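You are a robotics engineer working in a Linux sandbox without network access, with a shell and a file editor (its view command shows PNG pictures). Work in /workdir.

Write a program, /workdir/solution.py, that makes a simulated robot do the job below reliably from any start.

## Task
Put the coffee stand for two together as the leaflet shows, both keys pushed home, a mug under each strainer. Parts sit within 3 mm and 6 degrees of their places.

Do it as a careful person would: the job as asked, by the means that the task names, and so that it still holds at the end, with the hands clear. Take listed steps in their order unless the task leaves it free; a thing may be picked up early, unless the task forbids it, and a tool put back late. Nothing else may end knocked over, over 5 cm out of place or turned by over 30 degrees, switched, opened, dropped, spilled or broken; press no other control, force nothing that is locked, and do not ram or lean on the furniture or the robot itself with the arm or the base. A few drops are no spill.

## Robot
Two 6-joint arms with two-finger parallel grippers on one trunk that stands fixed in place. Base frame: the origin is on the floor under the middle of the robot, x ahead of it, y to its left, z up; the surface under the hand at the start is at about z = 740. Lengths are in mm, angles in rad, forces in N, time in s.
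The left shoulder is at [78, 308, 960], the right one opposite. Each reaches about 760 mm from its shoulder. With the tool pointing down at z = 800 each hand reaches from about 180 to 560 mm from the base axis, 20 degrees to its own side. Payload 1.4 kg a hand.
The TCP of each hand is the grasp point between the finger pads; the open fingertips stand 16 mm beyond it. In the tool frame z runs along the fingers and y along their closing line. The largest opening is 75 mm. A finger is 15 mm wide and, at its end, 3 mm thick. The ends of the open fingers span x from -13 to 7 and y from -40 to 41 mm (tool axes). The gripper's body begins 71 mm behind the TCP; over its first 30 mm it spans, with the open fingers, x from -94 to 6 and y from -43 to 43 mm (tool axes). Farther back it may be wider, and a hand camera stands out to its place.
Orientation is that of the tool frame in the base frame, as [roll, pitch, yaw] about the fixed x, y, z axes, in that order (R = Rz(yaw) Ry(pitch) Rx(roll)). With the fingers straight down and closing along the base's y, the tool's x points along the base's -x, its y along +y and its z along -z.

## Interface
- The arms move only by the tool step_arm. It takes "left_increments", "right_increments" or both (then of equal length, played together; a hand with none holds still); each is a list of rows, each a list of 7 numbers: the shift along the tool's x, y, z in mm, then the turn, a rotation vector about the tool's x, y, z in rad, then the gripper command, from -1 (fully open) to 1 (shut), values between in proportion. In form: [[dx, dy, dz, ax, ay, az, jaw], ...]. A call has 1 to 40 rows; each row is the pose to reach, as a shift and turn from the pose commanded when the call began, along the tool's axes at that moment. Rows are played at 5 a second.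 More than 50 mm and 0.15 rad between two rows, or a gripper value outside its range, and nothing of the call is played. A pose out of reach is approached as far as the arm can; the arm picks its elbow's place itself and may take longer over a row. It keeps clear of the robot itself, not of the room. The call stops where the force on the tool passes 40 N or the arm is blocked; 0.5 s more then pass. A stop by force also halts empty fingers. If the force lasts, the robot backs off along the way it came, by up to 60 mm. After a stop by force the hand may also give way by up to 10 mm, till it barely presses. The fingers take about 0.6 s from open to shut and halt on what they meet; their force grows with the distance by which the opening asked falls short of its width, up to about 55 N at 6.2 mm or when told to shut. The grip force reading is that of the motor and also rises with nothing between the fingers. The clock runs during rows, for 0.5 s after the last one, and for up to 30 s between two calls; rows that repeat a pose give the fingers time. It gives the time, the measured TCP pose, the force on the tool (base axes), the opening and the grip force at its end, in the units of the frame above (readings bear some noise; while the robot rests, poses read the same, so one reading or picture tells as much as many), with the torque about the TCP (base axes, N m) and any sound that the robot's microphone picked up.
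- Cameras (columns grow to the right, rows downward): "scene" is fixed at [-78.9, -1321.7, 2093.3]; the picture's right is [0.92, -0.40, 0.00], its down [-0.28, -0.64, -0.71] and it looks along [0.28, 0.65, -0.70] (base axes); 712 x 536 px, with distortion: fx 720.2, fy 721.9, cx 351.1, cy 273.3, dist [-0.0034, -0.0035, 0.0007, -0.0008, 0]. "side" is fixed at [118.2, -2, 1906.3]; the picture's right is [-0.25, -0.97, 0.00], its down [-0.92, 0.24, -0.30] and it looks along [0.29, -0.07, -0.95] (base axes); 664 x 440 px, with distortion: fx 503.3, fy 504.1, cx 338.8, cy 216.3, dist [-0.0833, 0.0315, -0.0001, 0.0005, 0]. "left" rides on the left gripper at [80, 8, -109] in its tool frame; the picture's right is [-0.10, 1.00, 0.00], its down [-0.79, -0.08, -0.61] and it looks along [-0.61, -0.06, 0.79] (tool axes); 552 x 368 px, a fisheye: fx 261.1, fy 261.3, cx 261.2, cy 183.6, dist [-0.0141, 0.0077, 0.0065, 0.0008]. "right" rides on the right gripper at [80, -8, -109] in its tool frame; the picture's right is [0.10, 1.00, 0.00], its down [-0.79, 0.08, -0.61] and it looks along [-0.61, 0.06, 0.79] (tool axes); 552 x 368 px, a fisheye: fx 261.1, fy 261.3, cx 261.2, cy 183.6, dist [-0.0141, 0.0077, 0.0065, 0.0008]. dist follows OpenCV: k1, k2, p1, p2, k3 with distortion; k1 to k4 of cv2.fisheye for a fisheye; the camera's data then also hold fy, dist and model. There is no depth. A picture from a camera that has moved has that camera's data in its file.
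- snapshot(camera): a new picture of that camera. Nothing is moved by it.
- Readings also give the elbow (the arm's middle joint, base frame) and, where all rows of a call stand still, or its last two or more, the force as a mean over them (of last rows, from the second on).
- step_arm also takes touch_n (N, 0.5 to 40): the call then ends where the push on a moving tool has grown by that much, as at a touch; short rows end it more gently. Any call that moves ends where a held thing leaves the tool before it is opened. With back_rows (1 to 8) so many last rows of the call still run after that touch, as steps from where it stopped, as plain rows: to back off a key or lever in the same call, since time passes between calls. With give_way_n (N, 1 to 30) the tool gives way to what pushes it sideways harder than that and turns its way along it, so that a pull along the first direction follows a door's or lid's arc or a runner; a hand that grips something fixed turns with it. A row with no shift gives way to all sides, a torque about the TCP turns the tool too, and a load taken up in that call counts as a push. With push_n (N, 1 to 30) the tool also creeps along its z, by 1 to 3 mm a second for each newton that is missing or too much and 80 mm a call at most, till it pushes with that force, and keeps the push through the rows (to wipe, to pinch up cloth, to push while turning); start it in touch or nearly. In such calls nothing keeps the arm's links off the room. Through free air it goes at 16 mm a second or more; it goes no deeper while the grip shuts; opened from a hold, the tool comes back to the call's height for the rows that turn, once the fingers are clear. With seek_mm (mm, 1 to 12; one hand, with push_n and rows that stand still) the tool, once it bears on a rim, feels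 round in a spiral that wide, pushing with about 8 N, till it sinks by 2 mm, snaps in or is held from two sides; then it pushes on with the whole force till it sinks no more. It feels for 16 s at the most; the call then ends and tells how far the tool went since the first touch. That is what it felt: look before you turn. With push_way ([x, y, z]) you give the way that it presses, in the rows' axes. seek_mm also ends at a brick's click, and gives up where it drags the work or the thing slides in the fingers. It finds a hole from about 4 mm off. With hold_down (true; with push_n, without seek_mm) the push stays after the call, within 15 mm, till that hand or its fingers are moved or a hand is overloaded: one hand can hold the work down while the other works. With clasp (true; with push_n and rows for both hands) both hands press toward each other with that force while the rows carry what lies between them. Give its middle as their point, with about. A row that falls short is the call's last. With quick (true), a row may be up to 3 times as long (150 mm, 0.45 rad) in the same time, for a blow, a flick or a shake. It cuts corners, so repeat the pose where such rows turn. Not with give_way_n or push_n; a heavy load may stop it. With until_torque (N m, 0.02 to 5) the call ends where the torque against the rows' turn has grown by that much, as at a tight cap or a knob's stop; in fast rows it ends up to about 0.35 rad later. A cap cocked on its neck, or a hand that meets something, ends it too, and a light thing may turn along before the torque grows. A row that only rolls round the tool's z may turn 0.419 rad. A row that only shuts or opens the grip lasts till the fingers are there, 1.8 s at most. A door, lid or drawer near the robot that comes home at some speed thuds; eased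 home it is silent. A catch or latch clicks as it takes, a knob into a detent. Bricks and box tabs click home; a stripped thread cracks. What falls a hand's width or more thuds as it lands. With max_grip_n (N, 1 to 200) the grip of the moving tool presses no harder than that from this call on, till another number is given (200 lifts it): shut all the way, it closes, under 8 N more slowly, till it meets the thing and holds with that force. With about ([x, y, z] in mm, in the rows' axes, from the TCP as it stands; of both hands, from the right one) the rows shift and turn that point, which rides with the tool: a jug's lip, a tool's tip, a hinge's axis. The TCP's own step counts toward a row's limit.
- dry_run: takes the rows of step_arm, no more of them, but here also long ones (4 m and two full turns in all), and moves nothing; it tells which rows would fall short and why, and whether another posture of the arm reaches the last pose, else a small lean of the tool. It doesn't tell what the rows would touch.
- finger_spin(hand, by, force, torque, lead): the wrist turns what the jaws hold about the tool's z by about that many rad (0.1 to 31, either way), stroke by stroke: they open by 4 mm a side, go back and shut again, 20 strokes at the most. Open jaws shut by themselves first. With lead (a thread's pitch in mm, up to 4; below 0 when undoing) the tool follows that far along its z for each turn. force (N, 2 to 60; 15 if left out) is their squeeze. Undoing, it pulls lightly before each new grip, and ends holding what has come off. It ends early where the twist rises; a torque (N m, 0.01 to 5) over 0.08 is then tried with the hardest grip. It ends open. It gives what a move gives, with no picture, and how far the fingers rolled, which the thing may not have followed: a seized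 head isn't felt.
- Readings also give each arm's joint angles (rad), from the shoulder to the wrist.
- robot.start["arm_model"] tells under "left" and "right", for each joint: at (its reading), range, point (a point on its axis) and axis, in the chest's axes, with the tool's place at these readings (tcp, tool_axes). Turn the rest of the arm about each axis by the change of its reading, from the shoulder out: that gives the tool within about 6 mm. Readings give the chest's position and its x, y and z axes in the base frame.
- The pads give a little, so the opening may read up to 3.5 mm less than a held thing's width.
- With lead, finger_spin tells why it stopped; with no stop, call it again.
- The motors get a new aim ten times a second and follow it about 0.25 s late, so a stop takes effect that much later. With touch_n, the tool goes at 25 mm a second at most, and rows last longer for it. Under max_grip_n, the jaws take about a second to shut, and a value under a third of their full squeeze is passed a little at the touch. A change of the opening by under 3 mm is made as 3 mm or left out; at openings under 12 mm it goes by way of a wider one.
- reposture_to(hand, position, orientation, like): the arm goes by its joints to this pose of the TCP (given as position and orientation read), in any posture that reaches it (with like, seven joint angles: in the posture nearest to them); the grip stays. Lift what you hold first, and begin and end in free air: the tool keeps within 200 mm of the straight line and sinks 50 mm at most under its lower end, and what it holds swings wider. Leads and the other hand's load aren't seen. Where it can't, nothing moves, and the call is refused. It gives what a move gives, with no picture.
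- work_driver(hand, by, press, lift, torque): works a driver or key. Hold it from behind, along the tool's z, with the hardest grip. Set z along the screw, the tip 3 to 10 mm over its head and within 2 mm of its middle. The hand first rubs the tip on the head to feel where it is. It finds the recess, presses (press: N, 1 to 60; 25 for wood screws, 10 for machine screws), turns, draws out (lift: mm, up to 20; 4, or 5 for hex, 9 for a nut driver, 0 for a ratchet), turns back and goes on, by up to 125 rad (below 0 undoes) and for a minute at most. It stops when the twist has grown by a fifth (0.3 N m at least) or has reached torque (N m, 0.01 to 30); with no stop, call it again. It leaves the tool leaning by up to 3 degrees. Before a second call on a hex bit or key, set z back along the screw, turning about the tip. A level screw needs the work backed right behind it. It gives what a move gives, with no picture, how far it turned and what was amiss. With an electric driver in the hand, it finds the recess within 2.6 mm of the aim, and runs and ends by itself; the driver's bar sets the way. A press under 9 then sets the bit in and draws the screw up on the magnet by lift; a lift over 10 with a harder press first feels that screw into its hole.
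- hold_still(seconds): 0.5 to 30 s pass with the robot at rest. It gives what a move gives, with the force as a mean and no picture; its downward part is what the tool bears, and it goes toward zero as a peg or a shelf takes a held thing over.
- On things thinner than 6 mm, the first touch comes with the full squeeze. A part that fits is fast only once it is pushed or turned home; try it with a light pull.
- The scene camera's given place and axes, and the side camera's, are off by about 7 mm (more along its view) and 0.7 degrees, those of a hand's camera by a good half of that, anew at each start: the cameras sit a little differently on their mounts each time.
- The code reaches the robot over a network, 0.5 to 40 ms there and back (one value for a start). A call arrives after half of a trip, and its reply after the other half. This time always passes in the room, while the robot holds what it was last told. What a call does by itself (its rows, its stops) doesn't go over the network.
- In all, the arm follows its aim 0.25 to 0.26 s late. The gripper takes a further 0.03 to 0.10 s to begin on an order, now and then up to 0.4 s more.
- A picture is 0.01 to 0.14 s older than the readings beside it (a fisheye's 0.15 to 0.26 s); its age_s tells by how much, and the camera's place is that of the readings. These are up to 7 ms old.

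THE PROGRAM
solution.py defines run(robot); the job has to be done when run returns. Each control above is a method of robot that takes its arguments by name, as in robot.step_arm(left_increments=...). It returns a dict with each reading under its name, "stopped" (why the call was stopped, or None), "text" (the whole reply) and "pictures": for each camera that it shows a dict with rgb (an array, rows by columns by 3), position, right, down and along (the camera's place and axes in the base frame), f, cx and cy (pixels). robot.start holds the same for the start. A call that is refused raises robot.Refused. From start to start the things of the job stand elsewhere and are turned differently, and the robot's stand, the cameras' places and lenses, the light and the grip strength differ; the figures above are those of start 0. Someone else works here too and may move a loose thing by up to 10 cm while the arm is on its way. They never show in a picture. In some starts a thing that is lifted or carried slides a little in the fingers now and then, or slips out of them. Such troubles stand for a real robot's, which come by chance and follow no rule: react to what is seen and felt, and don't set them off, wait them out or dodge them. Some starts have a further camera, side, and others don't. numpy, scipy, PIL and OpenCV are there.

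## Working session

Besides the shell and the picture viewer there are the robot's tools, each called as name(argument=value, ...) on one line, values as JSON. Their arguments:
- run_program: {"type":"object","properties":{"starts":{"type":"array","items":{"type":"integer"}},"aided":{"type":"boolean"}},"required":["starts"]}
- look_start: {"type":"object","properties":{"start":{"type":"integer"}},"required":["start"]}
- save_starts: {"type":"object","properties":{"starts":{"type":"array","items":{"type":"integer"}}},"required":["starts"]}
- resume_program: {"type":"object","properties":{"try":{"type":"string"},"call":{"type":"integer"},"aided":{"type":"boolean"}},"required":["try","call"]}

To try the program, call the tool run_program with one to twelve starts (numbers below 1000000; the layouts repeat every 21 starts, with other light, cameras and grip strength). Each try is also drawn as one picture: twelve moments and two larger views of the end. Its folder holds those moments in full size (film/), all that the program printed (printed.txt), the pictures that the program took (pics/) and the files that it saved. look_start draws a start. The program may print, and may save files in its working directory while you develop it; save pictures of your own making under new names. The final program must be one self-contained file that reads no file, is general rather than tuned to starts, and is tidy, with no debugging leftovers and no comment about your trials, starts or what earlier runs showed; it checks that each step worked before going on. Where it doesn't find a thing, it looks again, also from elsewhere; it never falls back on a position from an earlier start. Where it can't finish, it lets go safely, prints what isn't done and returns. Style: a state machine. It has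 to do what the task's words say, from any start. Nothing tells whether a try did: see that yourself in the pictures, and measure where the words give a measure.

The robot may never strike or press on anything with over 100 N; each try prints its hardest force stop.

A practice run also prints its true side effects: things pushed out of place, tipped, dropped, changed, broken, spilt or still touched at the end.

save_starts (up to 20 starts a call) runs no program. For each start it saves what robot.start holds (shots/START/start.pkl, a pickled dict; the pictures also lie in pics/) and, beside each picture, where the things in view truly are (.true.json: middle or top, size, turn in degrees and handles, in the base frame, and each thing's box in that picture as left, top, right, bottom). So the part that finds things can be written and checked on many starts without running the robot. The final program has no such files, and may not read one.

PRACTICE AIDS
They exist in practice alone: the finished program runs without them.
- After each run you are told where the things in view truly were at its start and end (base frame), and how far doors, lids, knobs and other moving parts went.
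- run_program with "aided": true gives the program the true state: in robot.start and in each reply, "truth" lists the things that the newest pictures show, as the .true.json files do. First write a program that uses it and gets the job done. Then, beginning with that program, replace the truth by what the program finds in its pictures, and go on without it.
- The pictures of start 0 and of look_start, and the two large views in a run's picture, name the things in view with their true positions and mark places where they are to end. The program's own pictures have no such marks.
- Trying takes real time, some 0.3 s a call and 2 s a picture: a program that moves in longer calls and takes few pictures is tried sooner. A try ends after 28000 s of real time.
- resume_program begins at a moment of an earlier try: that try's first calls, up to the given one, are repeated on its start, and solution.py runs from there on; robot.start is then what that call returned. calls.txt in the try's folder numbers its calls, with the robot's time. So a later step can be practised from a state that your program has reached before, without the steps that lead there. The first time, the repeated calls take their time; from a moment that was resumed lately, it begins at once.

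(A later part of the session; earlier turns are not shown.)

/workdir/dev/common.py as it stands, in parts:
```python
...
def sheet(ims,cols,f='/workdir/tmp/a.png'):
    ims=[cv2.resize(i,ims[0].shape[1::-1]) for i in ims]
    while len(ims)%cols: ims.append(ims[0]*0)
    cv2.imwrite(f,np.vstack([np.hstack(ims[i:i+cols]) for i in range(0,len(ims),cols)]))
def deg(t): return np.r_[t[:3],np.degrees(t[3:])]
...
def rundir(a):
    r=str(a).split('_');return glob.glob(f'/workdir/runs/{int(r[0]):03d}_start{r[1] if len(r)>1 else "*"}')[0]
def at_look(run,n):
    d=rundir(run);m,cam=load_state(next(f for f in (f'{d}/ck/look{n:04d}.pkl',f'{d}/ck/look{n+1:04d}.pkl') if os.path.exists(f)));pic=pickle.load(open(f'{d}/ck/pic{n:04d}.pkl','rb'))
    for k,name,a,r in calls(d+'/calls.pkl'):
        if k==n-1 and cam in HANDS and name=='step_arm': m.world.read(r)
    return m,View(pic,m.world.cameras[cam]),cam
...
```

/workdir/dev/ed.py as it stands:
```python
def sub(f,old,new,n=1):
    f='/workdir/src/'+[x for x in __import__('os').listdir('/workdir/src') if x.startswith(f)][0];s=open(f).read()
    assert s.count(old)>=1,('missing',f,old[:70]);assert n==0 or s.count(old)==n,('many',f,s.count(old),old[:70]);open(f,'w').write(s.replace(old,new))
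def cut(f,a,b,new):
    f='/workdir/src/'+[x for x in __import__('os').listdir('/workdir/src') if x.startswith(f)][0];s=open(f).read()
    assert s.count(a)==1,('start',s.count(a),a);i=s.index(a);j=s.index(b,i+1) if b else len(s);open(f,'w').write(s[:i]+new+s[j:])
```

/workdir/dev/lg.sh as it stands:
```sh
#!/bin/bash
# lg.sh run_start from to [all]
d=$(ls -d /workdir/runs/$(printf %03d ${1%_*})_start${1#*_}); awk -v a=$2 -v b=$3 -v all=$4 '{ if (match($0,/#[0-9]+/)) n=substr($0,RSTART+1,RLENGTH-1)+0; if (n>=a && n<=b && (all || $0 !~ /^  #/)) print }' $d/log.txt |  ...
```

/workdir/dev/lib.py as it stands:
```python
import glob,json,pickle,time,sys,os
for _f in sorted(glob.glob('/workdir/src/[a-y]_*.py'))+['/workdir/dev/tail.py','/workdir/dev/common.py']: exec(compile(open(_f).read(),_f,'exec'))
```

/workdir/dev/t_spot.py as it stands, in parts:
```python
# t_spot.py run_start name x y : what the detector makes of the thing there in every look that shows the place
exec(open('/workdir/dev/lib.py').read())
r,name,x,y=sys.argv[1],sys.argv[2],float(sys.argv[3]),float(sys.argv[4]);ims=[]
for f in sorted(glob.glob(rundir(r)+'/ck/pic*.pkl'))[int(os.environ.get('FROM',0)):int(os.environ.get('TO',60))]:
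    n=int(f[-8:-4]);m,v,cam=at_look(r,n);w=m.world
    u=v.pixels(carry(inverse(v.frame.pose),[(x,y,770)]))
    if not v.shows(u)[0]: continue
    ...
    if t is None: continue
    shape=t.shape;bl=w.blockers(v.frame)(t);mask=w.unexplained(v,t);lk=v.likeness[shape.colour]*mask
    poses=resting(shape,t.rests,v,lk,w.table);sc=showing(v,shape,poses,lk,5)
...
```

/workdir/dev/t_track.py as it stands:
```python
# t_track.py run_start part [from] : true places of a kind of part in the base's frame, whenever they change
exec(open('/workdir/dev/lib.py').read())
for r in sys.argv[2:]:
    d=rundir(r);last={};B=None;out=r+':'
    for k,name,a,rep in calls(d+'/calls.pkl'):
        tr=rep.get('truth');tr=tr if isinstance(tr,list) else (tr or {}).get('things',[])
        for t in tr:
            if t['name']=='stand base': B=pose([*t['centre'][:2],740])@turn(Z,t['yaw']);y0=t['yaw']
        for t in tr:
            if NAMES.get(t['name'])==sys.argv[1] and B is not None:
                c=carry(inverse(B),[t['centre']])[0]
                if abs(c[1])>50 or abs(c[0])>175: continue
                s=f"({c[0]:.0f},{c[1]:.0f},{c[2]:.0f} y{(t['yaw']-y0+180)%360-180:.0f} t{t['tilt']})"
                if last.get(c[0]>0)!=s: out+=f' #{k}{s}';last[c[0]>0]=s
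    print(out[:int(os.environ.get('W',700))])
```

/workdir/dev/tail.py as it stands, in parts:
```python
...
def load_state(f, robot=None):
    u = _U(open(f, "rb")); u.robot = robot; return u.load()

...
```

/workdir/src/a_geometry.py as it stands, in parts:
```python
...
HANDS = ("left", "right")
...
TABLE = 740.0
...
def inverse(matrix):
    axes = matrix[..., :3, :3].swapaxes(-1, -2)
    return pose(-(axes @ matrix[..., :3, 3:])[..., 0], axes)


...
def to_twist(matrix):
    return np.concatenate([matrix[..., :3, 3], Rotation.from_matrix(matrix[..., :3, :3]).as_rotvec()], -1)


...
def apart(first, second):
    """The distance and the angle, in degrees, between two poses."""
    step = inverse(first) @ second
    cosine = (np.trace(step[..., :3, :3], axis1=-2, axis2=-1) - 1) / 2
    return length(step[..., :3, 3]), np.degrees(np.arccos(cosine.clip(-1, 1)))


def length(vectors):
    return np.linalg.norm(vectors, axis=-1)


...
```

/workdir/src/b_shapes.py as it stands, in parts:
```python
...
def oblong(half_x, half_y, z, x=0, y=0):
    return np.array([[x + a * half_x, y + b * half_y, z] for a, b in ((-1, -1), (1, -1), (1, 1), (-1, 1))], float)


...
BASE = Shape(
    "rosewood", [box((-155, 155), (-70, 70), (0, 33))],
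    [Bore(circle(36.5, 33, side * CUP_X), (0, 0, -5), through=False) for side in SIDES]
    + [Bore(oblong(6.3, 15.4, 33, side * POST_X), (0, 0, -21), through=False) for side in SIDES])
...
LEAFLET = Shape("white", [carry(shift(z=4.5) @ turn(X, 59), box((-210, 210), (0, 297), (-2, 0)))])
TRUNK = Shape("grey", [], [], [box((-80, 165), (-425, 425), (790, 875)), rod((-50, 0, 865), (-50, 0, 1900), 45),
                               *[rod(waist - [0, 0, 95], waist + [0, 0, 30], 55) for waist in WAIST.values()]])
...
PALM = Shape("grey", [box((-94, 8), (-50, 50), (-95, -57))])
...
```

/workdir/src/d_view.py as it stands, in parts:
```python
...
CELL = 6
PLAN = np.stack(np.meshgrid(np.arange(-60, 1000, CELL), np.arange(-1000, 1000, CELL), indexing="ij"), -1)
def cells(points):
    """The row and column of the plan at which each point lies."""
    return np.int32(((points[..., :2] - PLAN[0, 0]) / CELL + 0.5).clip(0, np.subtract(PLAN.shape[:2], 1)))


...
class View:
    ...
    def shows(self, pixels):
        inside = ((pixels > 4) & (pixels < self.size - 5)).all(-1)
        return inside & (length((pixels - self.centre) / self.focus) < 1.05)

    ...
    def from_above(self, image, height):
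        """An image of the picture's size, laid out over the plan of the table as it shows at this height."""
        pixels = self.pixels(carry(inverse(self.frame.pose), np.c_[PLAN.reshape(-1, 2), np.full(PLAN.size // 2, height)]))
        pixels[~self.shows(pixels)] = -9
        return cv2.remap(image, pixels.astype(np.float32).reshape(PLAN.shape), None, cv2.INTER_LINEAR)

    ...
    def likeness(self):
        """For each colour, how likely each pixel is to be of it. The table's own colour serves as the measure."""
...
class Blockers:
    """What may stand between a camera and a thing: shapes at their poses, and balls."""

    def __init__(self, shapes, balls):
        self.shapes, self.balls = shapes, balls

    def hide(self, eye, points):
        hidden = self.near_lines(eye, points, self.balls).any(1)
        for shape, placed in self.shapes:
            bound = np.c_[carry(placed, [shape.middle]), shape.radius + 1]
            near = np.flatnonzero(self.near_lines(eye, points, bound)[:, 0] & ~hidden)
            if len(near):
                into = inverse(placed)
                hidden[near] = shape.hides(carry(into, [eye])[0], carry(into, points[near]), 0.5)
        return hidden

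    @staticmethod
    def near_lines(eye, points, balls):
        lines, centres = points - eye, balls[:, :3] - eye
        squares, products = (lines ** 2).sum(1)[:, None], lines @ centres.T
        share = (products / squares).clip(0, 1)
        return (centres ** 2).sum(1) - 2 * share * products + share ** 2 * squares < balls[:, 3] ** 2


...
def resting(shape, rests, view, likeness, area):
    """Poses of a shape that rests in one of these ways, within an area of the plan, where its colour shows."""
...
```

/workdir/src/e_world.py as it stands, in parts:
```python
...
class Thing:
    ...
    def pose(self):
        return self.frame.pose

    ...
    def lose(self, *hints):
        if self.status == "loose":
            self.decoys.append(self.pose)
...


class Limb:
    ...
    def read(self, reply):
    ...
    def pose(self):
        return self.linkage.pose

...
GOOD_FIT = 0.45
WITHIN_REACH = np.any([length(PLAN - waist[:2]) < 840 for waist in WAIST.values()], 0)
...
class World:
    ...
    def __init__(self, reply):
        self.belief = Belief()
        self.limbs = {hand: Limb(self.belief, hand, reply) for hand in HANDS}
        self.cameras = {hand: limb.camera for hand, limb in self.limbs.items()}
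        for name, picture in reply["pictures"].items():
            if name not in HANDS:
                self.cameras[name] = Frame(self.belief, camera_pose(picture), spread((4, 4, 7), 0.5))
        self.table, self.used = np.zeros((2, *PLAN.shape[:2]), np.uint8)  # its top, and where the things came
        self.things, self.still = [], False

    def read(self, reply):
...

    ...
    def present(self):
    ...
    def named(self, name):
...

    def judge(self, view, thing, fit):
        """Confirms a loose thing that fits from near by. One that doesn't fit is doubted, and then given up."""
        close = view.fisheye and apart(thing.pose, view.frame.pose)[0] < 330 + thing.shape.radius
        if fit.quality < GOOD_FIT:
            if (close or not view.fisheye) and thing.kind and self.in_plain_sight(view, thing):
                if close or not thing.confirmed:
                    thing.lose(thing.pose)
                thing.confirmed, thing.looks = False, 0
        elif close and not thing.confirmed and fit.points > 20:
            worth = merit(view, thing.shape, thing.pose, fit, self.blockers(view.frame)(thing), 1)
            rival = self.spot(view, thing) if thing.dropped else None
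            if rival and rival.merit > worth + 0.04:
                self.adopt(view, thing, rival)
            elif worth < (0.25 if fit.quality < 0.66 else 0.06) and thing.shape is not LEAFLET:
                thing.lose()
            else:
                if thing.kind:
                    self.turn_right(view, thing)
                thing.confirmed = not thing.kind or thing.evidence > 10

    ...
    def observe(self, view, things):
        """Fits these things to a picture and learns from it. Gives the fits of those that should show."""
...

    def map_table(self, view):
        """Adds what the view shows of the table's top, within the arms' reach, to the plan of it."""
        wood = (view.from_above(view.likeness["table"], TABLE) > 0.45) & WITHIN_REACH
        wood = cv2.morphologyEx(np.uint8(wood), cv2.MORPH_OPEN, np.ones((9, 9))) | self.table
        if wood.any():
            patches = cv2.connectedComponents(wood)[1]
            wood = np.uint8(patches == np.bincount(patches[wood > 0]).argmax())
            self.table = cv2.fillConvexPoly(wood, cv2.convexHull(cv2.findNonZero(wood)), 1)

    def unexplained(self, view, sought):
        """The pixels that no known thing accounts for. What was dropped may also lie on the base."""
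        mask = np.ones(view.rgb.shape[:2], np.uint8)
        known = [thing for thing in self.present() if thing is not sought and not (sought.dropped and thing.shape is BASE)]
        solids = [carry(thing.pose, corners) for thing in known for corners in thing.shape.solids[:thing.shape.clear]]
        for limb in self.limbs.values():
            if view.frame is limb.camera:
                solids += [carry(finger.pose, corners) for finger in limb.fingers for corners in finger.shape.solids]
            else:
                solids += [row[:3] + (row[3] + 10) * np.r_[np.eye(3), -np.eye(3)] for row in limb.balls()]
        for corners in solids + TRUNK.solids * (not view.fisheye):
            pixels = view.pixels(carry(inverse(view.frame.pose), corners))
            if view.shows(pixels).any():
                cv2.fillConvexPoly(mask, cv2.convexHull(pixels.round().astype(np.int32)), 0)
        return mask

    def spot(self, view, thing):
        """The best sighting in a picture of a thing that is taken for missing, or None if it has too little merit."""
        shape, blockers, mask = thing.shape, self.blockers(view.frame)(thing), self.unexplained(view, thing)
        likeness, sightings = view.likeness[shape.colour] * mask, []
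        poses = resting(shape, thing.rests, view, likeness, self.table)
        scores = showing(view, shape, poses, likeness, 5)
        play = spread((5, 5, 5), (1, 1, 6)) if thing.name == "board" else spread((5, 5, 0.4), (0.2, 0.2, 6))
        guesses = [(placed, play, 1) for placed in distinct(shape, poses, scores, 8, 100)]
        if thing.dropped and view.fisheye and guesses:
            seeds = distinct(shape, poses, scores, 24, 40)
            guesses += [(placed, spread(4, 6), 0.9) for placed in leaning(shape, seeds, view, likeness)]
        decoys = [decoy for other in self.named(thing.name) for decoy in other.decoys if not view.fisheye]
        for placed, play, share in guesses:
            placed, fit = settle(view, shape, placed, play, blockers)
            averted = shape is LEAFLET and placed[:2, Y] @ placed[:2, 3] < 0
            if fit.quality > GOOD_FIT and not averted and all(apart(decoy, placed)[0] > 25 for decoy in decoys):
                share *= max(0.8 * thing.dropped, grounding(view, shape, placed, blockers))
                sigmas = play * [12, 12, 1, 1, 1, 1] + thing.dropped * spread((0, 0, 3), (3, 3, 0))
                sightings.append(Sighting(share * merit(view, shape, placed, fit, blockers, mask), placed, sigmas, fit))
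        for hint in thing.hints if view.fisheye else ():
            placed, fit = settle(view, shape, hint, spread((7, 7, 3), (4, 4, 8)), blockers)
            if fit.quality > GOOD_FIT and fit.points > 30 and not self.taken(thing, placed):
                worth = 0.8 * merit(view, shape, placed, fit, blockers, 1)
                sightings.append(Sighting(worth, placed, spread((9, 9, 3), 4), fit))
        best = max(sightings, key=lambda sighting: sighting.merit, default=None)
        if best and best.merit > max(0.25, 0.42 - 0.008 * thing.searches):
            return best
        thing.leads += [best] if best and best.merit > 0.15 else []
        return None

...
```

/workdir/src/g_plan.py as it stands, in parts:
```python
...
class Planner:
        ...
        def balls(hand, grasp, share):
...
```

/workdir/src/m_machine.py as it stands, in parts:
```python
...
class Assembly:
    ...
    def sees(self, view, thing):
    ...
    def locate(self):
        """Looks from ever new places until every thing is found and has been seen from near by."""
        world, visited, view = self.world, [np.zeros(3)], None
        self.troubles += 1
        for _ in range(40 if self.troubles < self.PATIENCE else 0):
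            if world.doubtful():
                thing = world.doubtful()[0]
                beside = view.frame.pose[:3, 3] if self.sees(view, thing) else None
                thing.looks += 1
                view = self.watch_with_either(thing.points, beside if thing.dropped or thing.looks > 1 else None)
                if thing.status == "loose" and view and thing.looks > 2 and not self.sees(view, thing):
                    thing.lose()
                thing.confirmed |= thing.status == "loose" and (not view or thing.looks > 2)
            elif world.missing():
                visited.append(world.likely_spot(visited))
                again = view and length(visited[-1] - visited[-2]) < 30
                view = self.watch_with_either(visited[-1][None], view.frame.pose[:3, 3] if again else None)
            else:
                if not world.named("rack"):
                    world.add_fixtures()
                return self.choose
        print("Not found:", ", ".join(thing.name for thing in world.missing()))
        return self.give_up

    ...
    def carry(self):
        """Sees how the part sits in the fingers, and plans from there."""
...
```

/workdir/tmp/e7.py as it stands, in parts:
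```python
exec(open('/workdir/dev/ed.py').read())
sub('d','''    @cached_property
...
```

View /workdir/tmp/a.png

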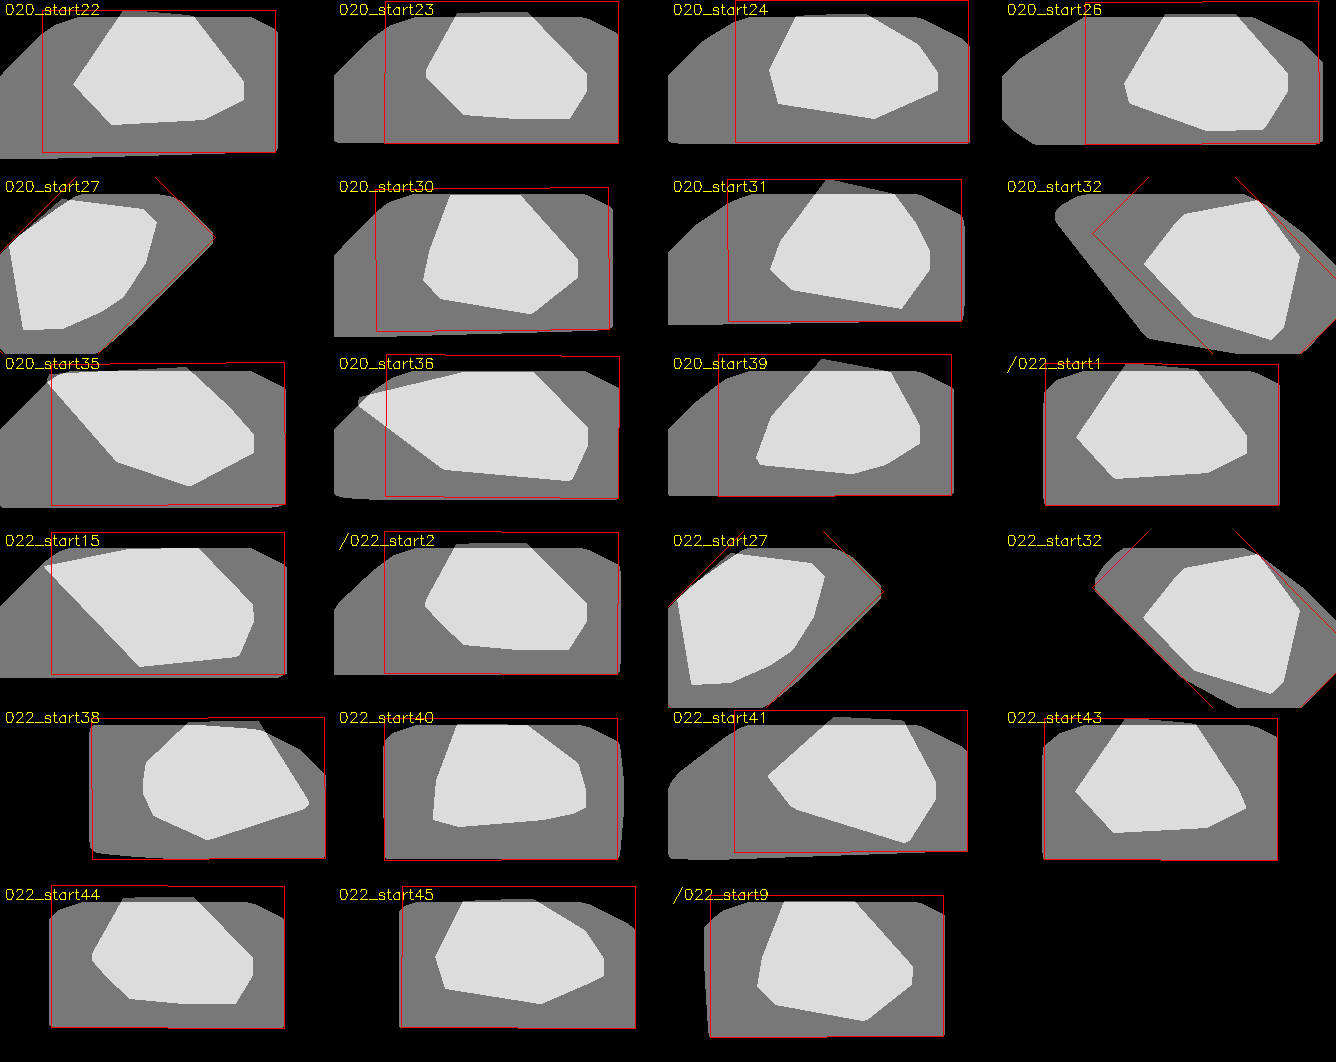

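```bash
cd /workdir; export OMP_NUM_THREADS=1; cat > tmp/e1.py <<'E'
exec(open('/workdir/dev/ed.py').read())
cut('e','    def map_table(self, view):','    def spot(self, view, thing):','''    def map_table(self, view):
        """Adds a view's votes on where the table's top is, the steeper ones counting more, and redraws the plan of it."""
        eye = view.frame.pose[:3, 3]
        steepness = 1 / (1 + (length(PLAN - eye[:2]) / max(1, eye[Z] - TABLE)) ** 2)
        votes = (view.likeness["table"] - 0.35) * self.unexplained(view, self.present())
        self.votes += view.from_above(np.float32(votes), TABLE) * steepness * (1 if view.fisheye else 2)
        wood = cv2.morphologyEx(np.uint8((self.votes > 0.02) & WITHIN_REACH), cv2.MORPH_OPEN, np.ones((9, 9)))
        if wood.any():
            patches = cv2.connectedComponents(wood)[1]
            wood = np.uint8(patches == np.bincount(patches[wood > 0]).argmax())
            self.table = cv2.fillConvexPoly(wood, cv2.convexHull(cv2.findNonZero(wood)), 1)

    def unexplained(self, view, known):
        """The pixels that neither these things nor the robot account for."""
        mask = np.ones(view.rgb.shape[:2], np.uint8)
        solids = [carry(thing.pose, corners) for thing in known for corners in thing.shape.solids[:thing.shape.clear]]
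        for limb in self.limbs.values():
            if view.frame is limb.camera:
                solids += [carry(finger.pose, corners) for finger in limb.fingers for corners in finger.shape.solids]
                solids.append(carry(limb.pose, PALM.corners))
            else:
                solids += [row[:3] + (row[3] + 10) * np.r_[np.eye(3), -np.eye(3)] for row in limb.balls()]
        for corners in solids + TRUNK.solids * (not view.fisheye):
            pixels = view.pixels(carry(inverse(view.frame.pose), corners))
            if view.shows(pixels).any():
                cv2.fillConvexPoly(mask, cv2.convexHull(pixels.round().astype(np.int32)), 0)
        return mask

''')
sub('e','''        shape, blockers, mask = thing.shape, self.blockers(view.frame)(thing), self.unexplained(view, thing)
''','''        known = [other for other in self.present() if other is not thing and not (thing.dropped and other.shape is BASE)]
        shape, blockers, mask = thing.shape, self.blockers(view.frame)(thing), self.unexplained(view, known)
''')
sub('e','''        self.things, self.still = [], False
''','''        self.votes, self.things, self.still = np.zeros(PLAN.shape[:2]), [], False
''')
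E
python3 tmp/e1.py; sed -i 's/w.unexplained(v,t)/w.unexplained(v,[o for o in w.present() if o is not t])/' dev/t_spot.py; cat > tmp/t7.py <<'E'
exec(open('/workdir/dev/lib.py').read())
ims=[]
for r in sys.argv[2:]:
    d=rundir(r);ps=sorted(glob.glob(d+'/ck/pic*.pkl'));first=int(sorted(glob.glob(d+'/ck/*_choose.pkl'))[0].split('/')[-1][:4]);V=np.zeros(PLAN.shape[:2])
    ns=[int(p[-8:-4]) for p in ps];k=sum(n<=first for n in ns);show=[1,k-1,min(len(ns),k+25)-1]
    for i,n in enumerate(ns[:k+25]):
        m,v,cam=at_look(r,n);w=m.world;w.votes=V
        if i<8 and cam in HANDS: w.observe(v,w.limbs[cam].fingers)
        w.observe(v,[t for t in w.present() if t.shape.clear]);w.map_table(v)
        if i in show:
            im=cv2.cvtColor((w.table*100+(V>.02)*60).astype('uint8'),cv2.COLOR_GRAY2BGR)
            B=load_state(sorted(glob.glob(d+'/ck/*_choose.pkl'))[0])[0].base.pose;c=np.int32((carry(B,oblong(700,425,0,0,75))[:,:2]-PLAN[0,0])/CELL)[:,::-1].copy();cv2.polylines(im,[c],1,(0,0,255))
            im=np.ascontiguousarray(im[::-1,::-1]);cv2.putText(im,f'{r} {i}',(4,14),0,.5,(0,255,255));ims.append(cv2.resize(im,None,fx=.7,fy=.7))
sheet(ims,3,sys.argv[1])
E
python3 tmp/t7.py tmp/a1.png 22_15 22_2 22_41 22_44 22_32 22_27 & python3 tmp/t7.py tmp/a2.png 20_22 20_26 20_35 20_36 20_30 20_39; wait; python3 -c "
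import cv2,numpy as np;cv2.imwrite('tmp/a.png',np.hstack([cv2.imread('tmp/a1.png'),cv2.imread('tmp/a2.png')]))"
```

```text
(no output)
```

View /workdir/tmp/a.png

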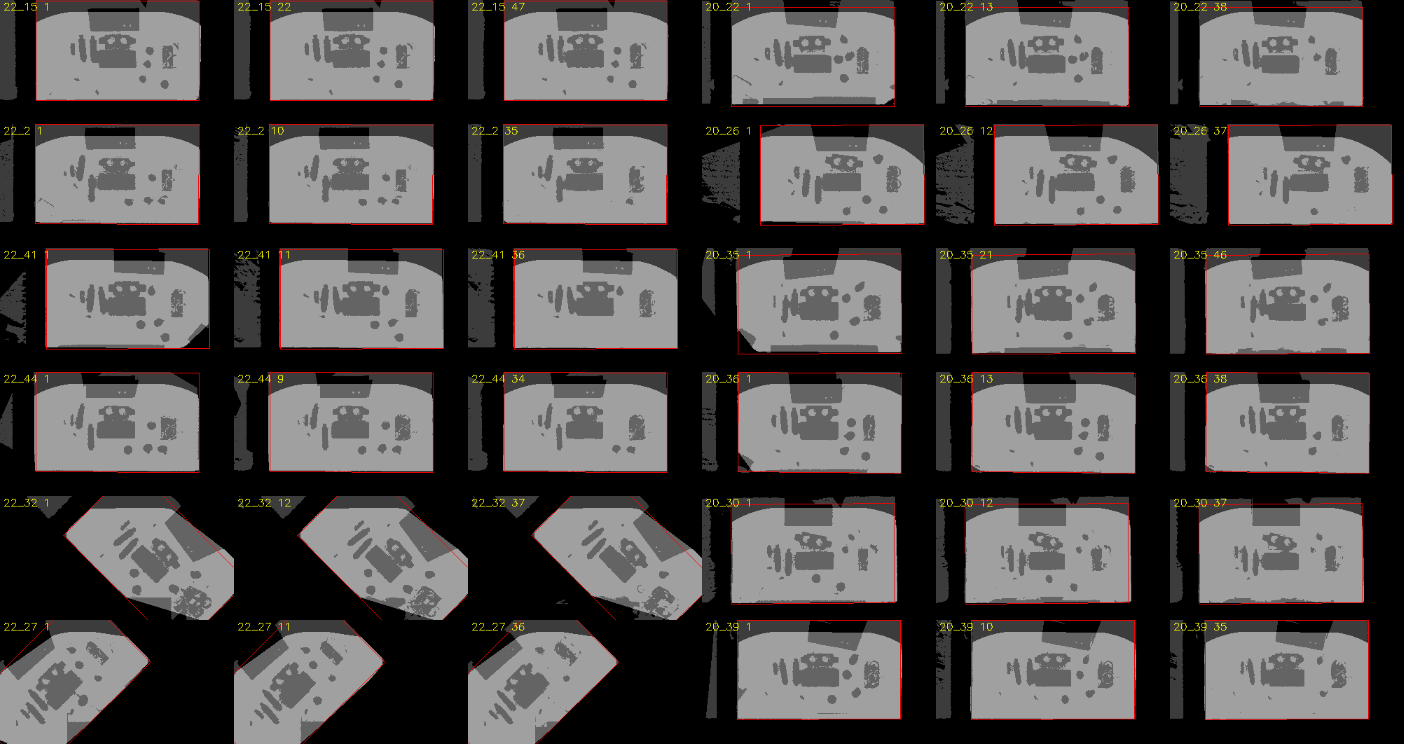

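```bash
cd /workdir; export OMP_NUM_THREADS=1; cat > tmp/e1.py <<'E'
exec(open('/workdir/dev/ed.py').read())
sub('e','''        poses = resting(shape, thing.rests, view, likeness, self.table)
''','''        area = cv2.erode(self.table, np.ones((7, 7))) if thing.kind else self.table
        poses = resting(shape, thing.rests, view, likeness, area)
''')
sub('e','''        decoys = [decoy for other in self.named(thing.name) for decoy in other.decoys if not view.fisheye]
''','''        decoys = [decoy for other in self.named(thing.name) for decoy in other.decoys if not self.close(view, shape, decoy)]
''')
sub('e','''            averted = shape is LEAFLET and placed[:2, Y] @ placed[:2, 3] < 0
            if fit.quality > GOOD_FIT and not averted and all(apart(decoy, placed)[0] > 25 for decoy in decoys):
''','''            likely = placed[:2, Y] @ placed[:2, 3] > 0 if shape is LEAFLET else area[tuple(cells(placed[:, 3]))]
            if fit.quality > GOOD_FIT and likely and all(apart(decoy, placed)[0] > 25 for decoy in decoys):
''')
sub('e','''        close = view.fisheye and apart(thing.pose, view.frame.pose)[0] < 330 + thing.shape.radius
''','''        close = self.close(view, thing.shape, thing.pose)
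''')
sub('e','''    def judge(self, view, thing, fit):
''','''    @staticmethod
    def close(view, shape, placed):
        return view.fisheye and apart(placed, view.frame.pose)[0] < 330 + shape.radius

    def judge(self, view, thing, fit):
''')
sub('m','''                if thing.status == "loose" and view and thing.looks > 2 and not self.sees(view, thing):
                    thing.lose()
                thing.confirmed |= thing.status == "loose" and (not view or thing.looks > 2)
''','''                if thing.status == "loose" and thing.looks > 2:
                    thing.confirmed = self.sees(view, thing)
                    if not thing.confirmed:
                        thing.lose()
''')
E
python3 tmp/e1.py; cat > tmp/t8.py <<'E'
# t8.py run name x y n.. : replay looks with a true table, thing missing; print the best sighting
exec(open('/workdir/dev/lib.py').read())
r,name,x,y=sys.argv[1],sys.argv[2],float(sys.argv[3]),float(sys.argv[4])
ns=[int(p[-8:-4]) for p in sorted(glob.glob(rundir(r)+'/ck/pic*.pkl'))];ns=[n for n in ns if int(sys.argv[5])<=n<=int(sys.argv[6])]
B=load_state(sorted(glob.glob(rundir(r)+'/ck/*_choose.pkl'))[0])[0].base.pose
for n in ns:
    m,v,cam=at_look(r,n);w=m.world
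    q=carry(inverse(B),np.c_[PLAN.reshape(-1,2),np.zeros(PLAN.size//2)]);w.table=((abs(q[:,0])<700)&(q[:,1]>-350)&(q[:,1]<500)).reshape(PLAN.shape[:2]).astype('uint8')*WITHIN_REACH
    at=carry(B,[(x,y,10)])[0];t=min(w.named(name),key=lambda t:(not t.dropped,t.status!='missing',t.confirmed));t.status='missing';t.decoys=[];t.hints=[];t.leads=[];t.searches=0
    u=v.pixels(carry(inverse(v.frame.pose),[at]));vis=v.shows(u)[0] and not w.blockers(v.frame)(t).hide(v.frame.pose[:3,3],at[None])[0]
    w.observe(v,[t for t in w.present() if t.shape.clear]);s=w.spot(v,t);ok=bool(s);s=s or (t.leads or [None])[0]
    print(n,cam,'visible %.0f'%length(at-v.frame.pose[:3,3]) if vis else '-',s and ('TAKEN' if ok else 'lead','%.2f q%.2f'%(s.merit,s.fit.quality),deg(to_twist(inverse(B)@s.pose)).round().tolist()))
E
python3 tmp/t8.py 22_44 key -403 -89 631 740 > tmp/o1 & python3 tmp/t8.py 22_32 key 0 0 905 905; grep -A2 'STATE #9[0-9][0-9].*locate' runs/022_start32/log.txt | head -3;  wait; cat tmp/o1; python3 dev/t_track.py key 22_32 | tail -3 | cut -c1-600
```

```text
STATE #918 t=1089 real=1355 locate key
  #919 1093.1 l n13 d[-207.  -177.8  157.4] p[490.2 608.9 950.6] F[-8.3 -4.5 -1.9] g75.0 0.1  
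  #920 1096.0 l n12 d[-163.6 -143.   225.2] p[743.1 490.3 808.5] F[-12.6  -2.7   4.4] g75.0 0.0  
632 side visible 1189 ('TAKEN', '0.85 q0.85', [-400.0, -92.0, 20.0, 156.0, -90.0, 0.0])
637 left - None
640 left - None
643 left - None
650 right visible 590 ('TAKEN', '0.72 q0.72', [-404.0, -97.0, 9.0, -85.0, 34.0, -34.0])
655 left visible 164 ('TAKEN', '0.65 q0.65', [-402.0, -92.0, -0.0, -0.0, -0.0, -64.0])
658 left - None
661 left - None
664 left - None
668 right - None
672 right visible 556 None
676 right - ('lead', '0.21 q0.56', [388.0, 96.0, 25.0, -160.0, -8.0, -72.0])
682 left - None
685 left visible 281 None
688 left - None
691 left - None
694 left - None
698 left - None
702 left - None
706 left - None
710 left - None
715 right - None
721 left - ('lead', '0.34 q0.55', [131.0, 62.0, 19.0, -49.0, -21.0, -8.0])
727 right - None
731 right - None
736 left - ('lead', '0.30 q0.70', [174.0, -81.0, 3.0, -12.0, -5.0, 30.0])
740 left visible 190 ('TAKEN', '0.60 q0.60', [-402.0, -92.0, -0.0, -0.0, -0.0, -63.0])
22_32: #709(1,-26,316 y-168 t23) #711(173,-1,242 y-180 t3) #712(171,-0,241 y-180 t3) #716(170,-1,241 y-180 t3) #719(166,1,240 y-180 t3) #720(162,1,236 y-180 t2) #724(159,-1,233 y-180 t1) #727(158,-0,233 y-180 t1) #728(157,-0,234 y-180 t1) #729(156,-0,233 y-180 t1) #730(151,0,234 y-180 t1) #731(148,-1,233 y-180 t1) #732(145,-1,233 y-180 t1) #733(141,-1,233 y-180 t1) #734(138,-1,233 y-180 t1) #739(137,0,232 y-180 t0) #763(131,1,232 y179 t0) #764(129,-0,232 y179 t0) #765(125,1,232 y179 t0) #849(-168,-3,237 y0 t1) #850(-168,-1,239 y0 t2) #854(-169,-1,239 y0 t2) #858(-160,0,232 y0 t4) #859(124,-2,2
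```

```bash
cd /workdir; export OMP_NUM_THREADS=1; grep TRUTH runs/022_start32/log.txt | tail -40 | cut -c1-50 | sort | uniq -c | sort -rn | head -3; python3 - <<'E'
exec(open('/workdir/dev/lib.py').read())
B=load_state(sorted(glob.glob(rundir('22_15')+'/ck/*_choose.pkl'))[0])[0];print(carry(inverse(B.base.pose),[(211,175,740),(325,353,740)]),[carry(inverse(B.base.pose),[t.pose[:3,3]]) for t in B.world.named('key')])
E
```

```text
     24      TRUTH [-258.8   59.4    9. ] yaw -43.0 tilt 9
      9      TRUTH [126.6  -0.7 232. ] yaw -180.0 tilt 0 e
      2      TRUTH [-176.1    7.8  232. ] yaw 0.0 tilt 5 e
[[-179.69 -281.      0.92]
 [-357.68 -166.98    0.89]] [array([[-176.14, -285.75,    0.89]]), array([[-721.63,  280.87,    0.23]])]
```

```bash
cd /workdir; export OMP_NUM_THREADS=1; python3 tmp/t8.py 22_32 key -259 59 917 1060 | grep -v '\- None' > tmp/o1 & python3 tmp/t8.py 22_15 key -358 -167 1 90 | grep -v '\- None';  wait; echo; cat tmp/o1
```

```text
3 side visible 1191 ('TAKEN', '0.49 q0.53', [463.0, -35.0, -1.0, 0.0, 0.0, 137.0])
4 scene visible 1386 ('TAKEN', '0.82 q0.82', [-350.0, -175.0, 1.0, 0.0, 0.0, 162.0])
10 left - ('lead', '0.21 q0.48', [-151.0, -2.0, 0.0, -0.0, 0.0, -2.0])
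14 right - ('TAKEN', '0.77 q0.77', [-175.0, -287.0, 1.0, -0.0, -0.0, -67.0])
30 right visible 895 ('TAKEN', '0.75 q0.75', [-177.0, -286.0, 1.0, -0.0, -0.0, -64.0])
38 left - ('TAKEN', '0.53 q0.53', [-176.0, -286.0, 1.0, -0.0, -0.0, -70.0])
41 left - ('TAKEN', '0.51 q0.51', [-176.0, -285.0, 1.0, -0.0, -0.0, -70.0])
82 side visible 1189 ('TAKEN', '0.80 q0.80', [-176.0, -284.0, 1.0, -0.0, -0.0, -65.0])

918 side visible 1257 ('TAKEN', '0.55 q0.84', [-257.0, 60.0, -1.0, 0.0, -0.0, -32.0])
935 right - ('TAKEN', '0.71 q0.81', [-260.0, 53.0, 8.0, -88.0, 22.0, -22.0])
940 left visible 491 ('TAKEN', '0.74 q0.83', [-280.0, 59.0, 9.0, 44.0, 83.0, 75.0])
946 right visible 166 ('TAKEN', '0.64 q0.71', [-254.0, 66.0, 5.0, 83.0, -31.0, -36.0])
962 right visible 331 ('TAKEN', '0.75 q0.75', [-275.0, 76.0, -1.0, -0.0, -0.0, 134.0])
966 right visible 166 ('TAKEN', '0.64 q0.72', [-254.0, 66.0, 4.0, 83.0, -31.0, -37.0])
977 left visible 491 ('TAKEN', '0.61 q0.80', [-279.0, 68.0, 7.0, 56.0, 78.0, 72.0])
983 right visible 168 ('TAKEN', '0.63 q0.70', [-254.0, 66.0, 4.0, 82.0, -30.0, -39.0])
988 left - ('lead', '0.26 q0.70', [-263.0, 79.0, -1.0, -0.0, -0.0, 54.0])
1011 right - ('lead', '0.17 q0.46', [124.0, -71.0, 22.0, -71.0, 41.0, -147.0])
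1014 right visible 392 ('TAKEN', '0.68 q0.75', [-277.0, 71.0, 18.0, 51.0, 136.0, -11.0])
```

```bash
cd /workdir; export OMP_NUM_THREADS=1; sed -i 's/w.map_table(v)$/w.votes=V;w.map_table(v)/; s/;ims=\[\]$/;ims=[];V=np.zeros(PLAN.shape[:2])/; s/(x,y,770)/(x,y,750)/g' dev/t_spot.py; TO=70 python3 dev/t_spot.py 22_15 key 325 353
```

```text
3 side [277. 312.] dist 1190 table 1 []
4 scene [422. 170.] dist 1385 table 1 ['q0.64 g1.00 m0.64', 'q0.40 g1.00 m0.26', 'q0.46 g1.00 m0.46', 'q0.82 g1.00 m0.82', 'q0.45 g1.00 m0.45', 'q0.62 g1.00 m0.62']
98 right [287. 263.] dist 563 table 1 []
141 left [426.  13.] dist 168 table 1 []
146 right [291. 271.] dist 571 table 1 []
183 right [256. 330.] dist 754 table 1 []
194 right [426. 299.] dist 929 table 1 ['q0.76 g1.00 m0.26', 'q0.64 g1.00 m0.18', 'q0.57 g1.00 m0.17']
205 right [408. 249.] dist 796 table 1 []
218 right [229. 256.] dist 535 table 1 []
221 right [327. 268.] dist 648 table 1 []
```

View /workdir/tmp/a.png

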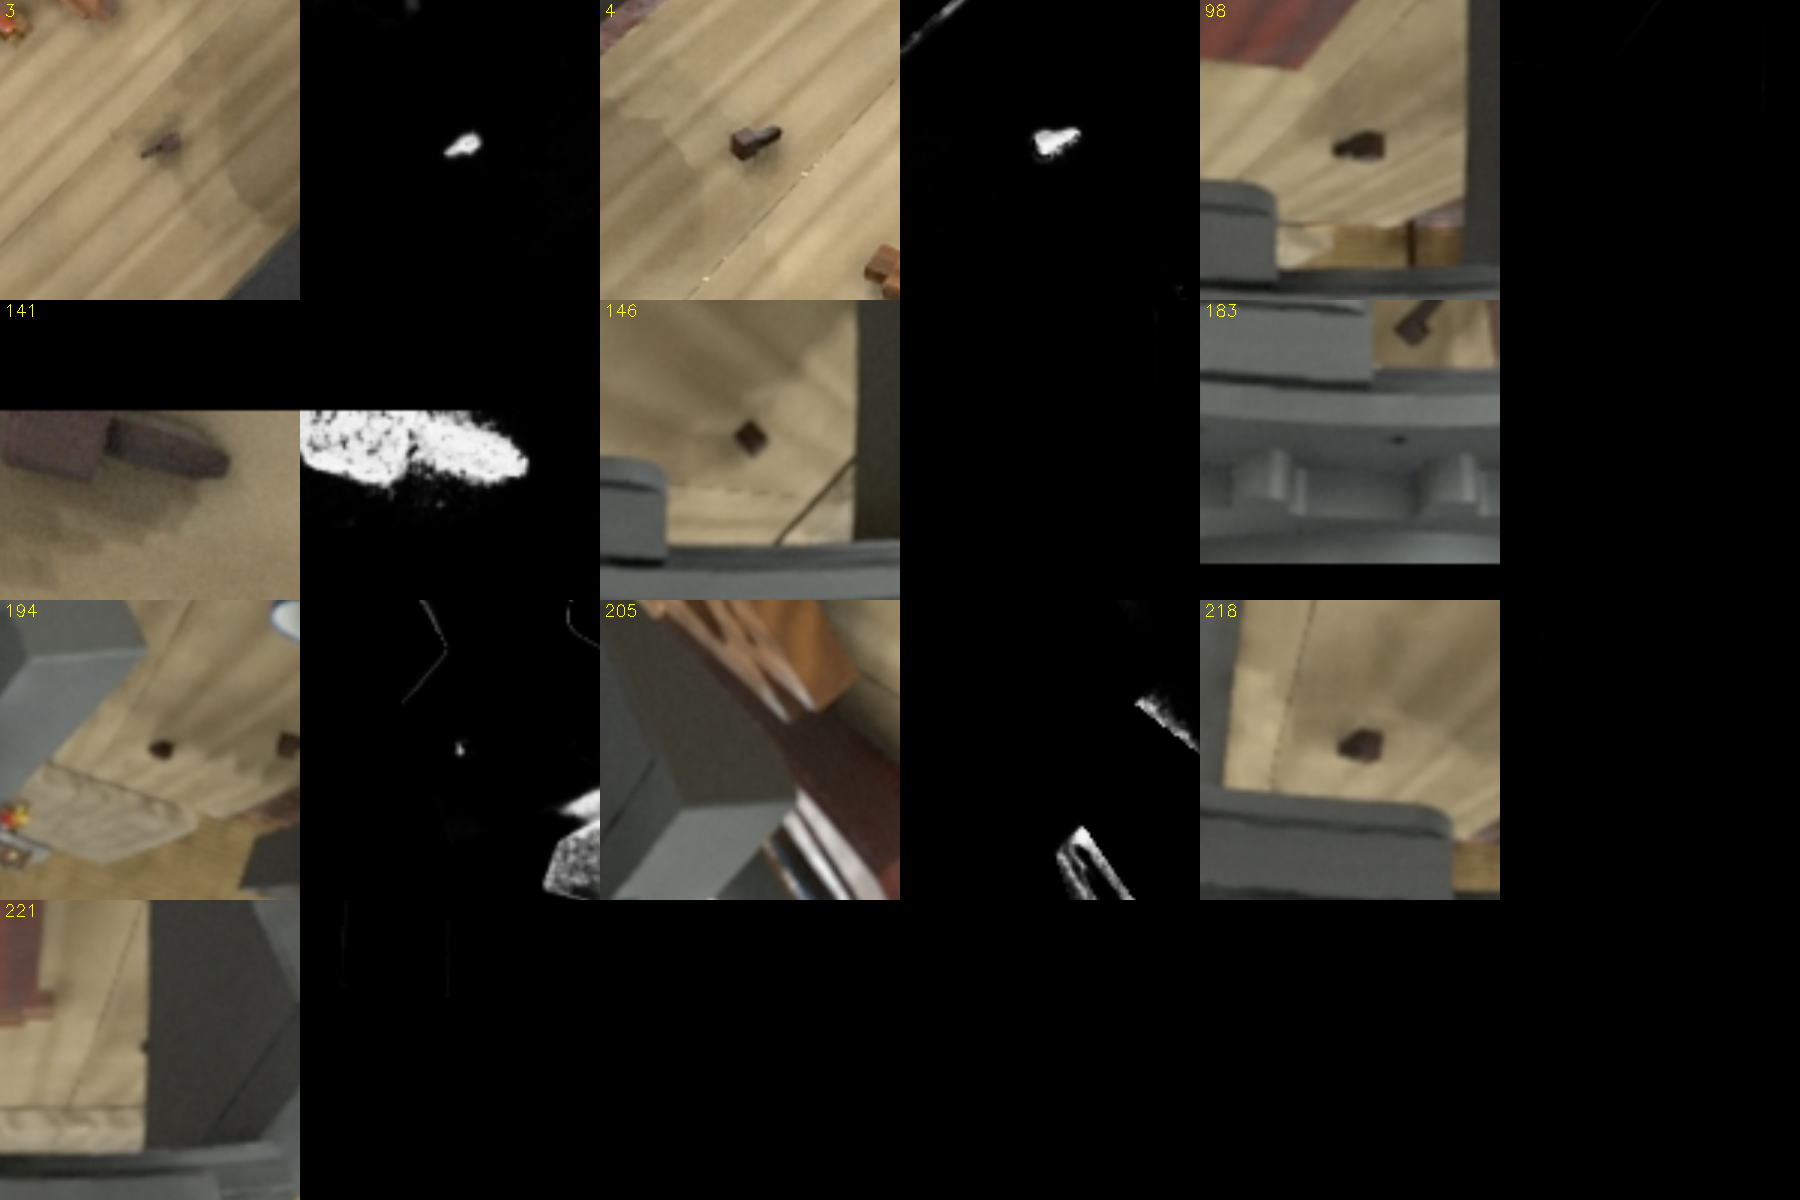

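```bash
cd /workdir; export OMP_NUM_THREADS=1; W=150 dev/lg.sh 22_32 917 990 | grep -v "joints allow" | grep -v TRUTH | sed -E 's/ sd .*//' | head -50; grep TRUTH runs/022_start32/log.txt | tail -1; cat dev/t_det.py; python3 dev/zoom.py 3 400 22_32:946,966,983
```

```text
LOOK #918 side 2.1s boa:0.73/214 lea:0.83/161 bas:0.81/56 mug:0.87/17 mug:0.83/17 cre:0.85/16 pos:0.75/13 str:0.85/11 | key:missing>loose
 key loose in base [-859.3 -267.6 19.8 -110.9 -141.8 -0.]
STATE #918 t=1089 real=1355 locate key
LOOK #922 left 1.6s | 
 key loose in base [-859.3 -267.6 19.8 -110.9 -141.8 -0.]
LOOK #926 left 2.3s | 
 key loose in base [-859.3 -267.6 19.8 -110.9 -141.8 -0.]
LOOK #930 left 1.5s | 
 key loose in base [-859.3 -267.6 19.8 -110.9 -141.8 -0.]
LOOK #935 right 3.2s bas:0.56/241 mug:0.81/217 boa:0.80/214 mug:0.83/150 dis:0.76/101 pos:0.69/101 dis:0.74/43 lea:0.87/18 | key:missing>loose
 key loose in base [-74.3 -344.8 19.7 -148.8 -101.2 -0.]
LOOK #940 left 3.2s key:0.25/93 bas:0.67/32 lea:0.59/29 pos:0.71/15 | key~455
 key loose in base [-263.2 69.4 9. -70.3 -79.4 94.1]
LOOK #946 right 3.0s bas:0.63/181 key:0.27/110 cre:0.77/100 pos:0.77/55 | key~480
 key loose in base [-61. -366. 23.7 -54.6 -77.4 -54.7]
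LOOK #951 left 1.8s | 
 key loose in base [-61. -366. 23.7 -54.6 -77.4 -54.7]
LOOK #954 left 2.9s key:0.26/104 bas:0.64/108 mug:0.69/91 dis:0.45/42 pos:0.57/35 lea:0.57/29 | key:loose>missing
LOOK #957 left 2.5s boa:0.71/78 bas:0.55/37 pos:0.81/28 str:0.65/11 | 
LOOK #962 right 3.7s bas:0.49/85 cre:0.81/45 pos:0.55/24 | key:missing>loose
 key loose in base [-275. 75.8 -0.1 -0. -0. 134.2]
LOOK #966 right 3.0s bas:0.60/198 cre:0.81/101 key:0.42/107 pos:0.61/57 | key~492
 key loose in base [-58.8 -366.1 23.7 -55.2 -77.2 -55.2]
LOOK #971 left 1.8s | 
 key loose in base [-58.8 -366.1 23.7 -55.2 -77.2 -55.2]
LOOK #974 left 1.9s | 
 key loose in base [-58.8 -366.1 23.7 -55.2 -77.2 -55.2]
LOOK #977 left 5.3s key:0.21/94 bas:0.55/93 lea:0.59/36 pos:0.67/27 str:0.85/14 | key~462
 key loose in base [-261.4 48.7 9.1 -86. 31.1 -31.1]
LOOK #983 right 3.0s bas:0.60/184 key:0.43/110 cre:0.80/98 pos:0.54/76 | key~493
 key loose in base [-725.4 -116.8 9.5 22.6 113.8 113.5]
LOOK #988 left 4.0s key:0.33/78 lea:0.67/47 cre:0.89/43 | key:loose>missing
     TRUTH [-258.8   59.4    9. ] yaw -43.0 tilt 90 est-truth [-0.4  0.   0.3] base [421.0, -279.0] -135.0
exec(open('/workdir/dev/lib.py').read())
SH['leaflet']=LEAFLET
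cams=sys.argv[1].split(',');ims=[]
for i in (map(int,sys.argv[2:]) if sys.argv[2:] else range(20)):
    s=pickle.load(open(f'/workdir/shots/{i}/start.pkl','rb'));w=World(s);tr=truth(i);t0=time.time()
    vs=[View(s['pictures'][c],w.cameras[c]) for c in cams]
    for k in 'base leaflet board post post dish dish mug mug crest strainer strainer key key'.split(): w.add(k,SH[k])
    for v in vs:
        w.map_table(v);w.observe(v,w.present())
        for t in w.things:
            if t.status=='missing': w.find(v,t,t.kind.rests if t.kind else SAME,0.15)
    txt=''
    for t in w.things:
        k=t.name
        if t.status=='missing': txt+=f' {k[:3]}:-- ';continue
        txt+=f' {k[:3]}:{t.merit:.2f}'
        if k=='leaflet': 
            q=inverse(dict(tr)['base'])@t.pose
            if length(q[:3,3]-[0,270,0])>110 or apart(q,pose())[1]>30: txt+=f'[{q[:3,3].round()}]'
            continue
        m=pose(t.shape.middle);d,a=min([apart(M@m,t.pose@m) if k!='dish' else (apart(M,t.pose)[0],0) for n,M in tr if n==k])
        txt+=(f'[d{d:.0f}]' if d>60 else '')
    print(i,'%.0fs'%(time.time()-t0),txt,flush=True)
    for v in vs: ims.append(overlay(w,v,{},1.4,w.present()))
if sys.argv[2:]: sheet(ims,2)
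```

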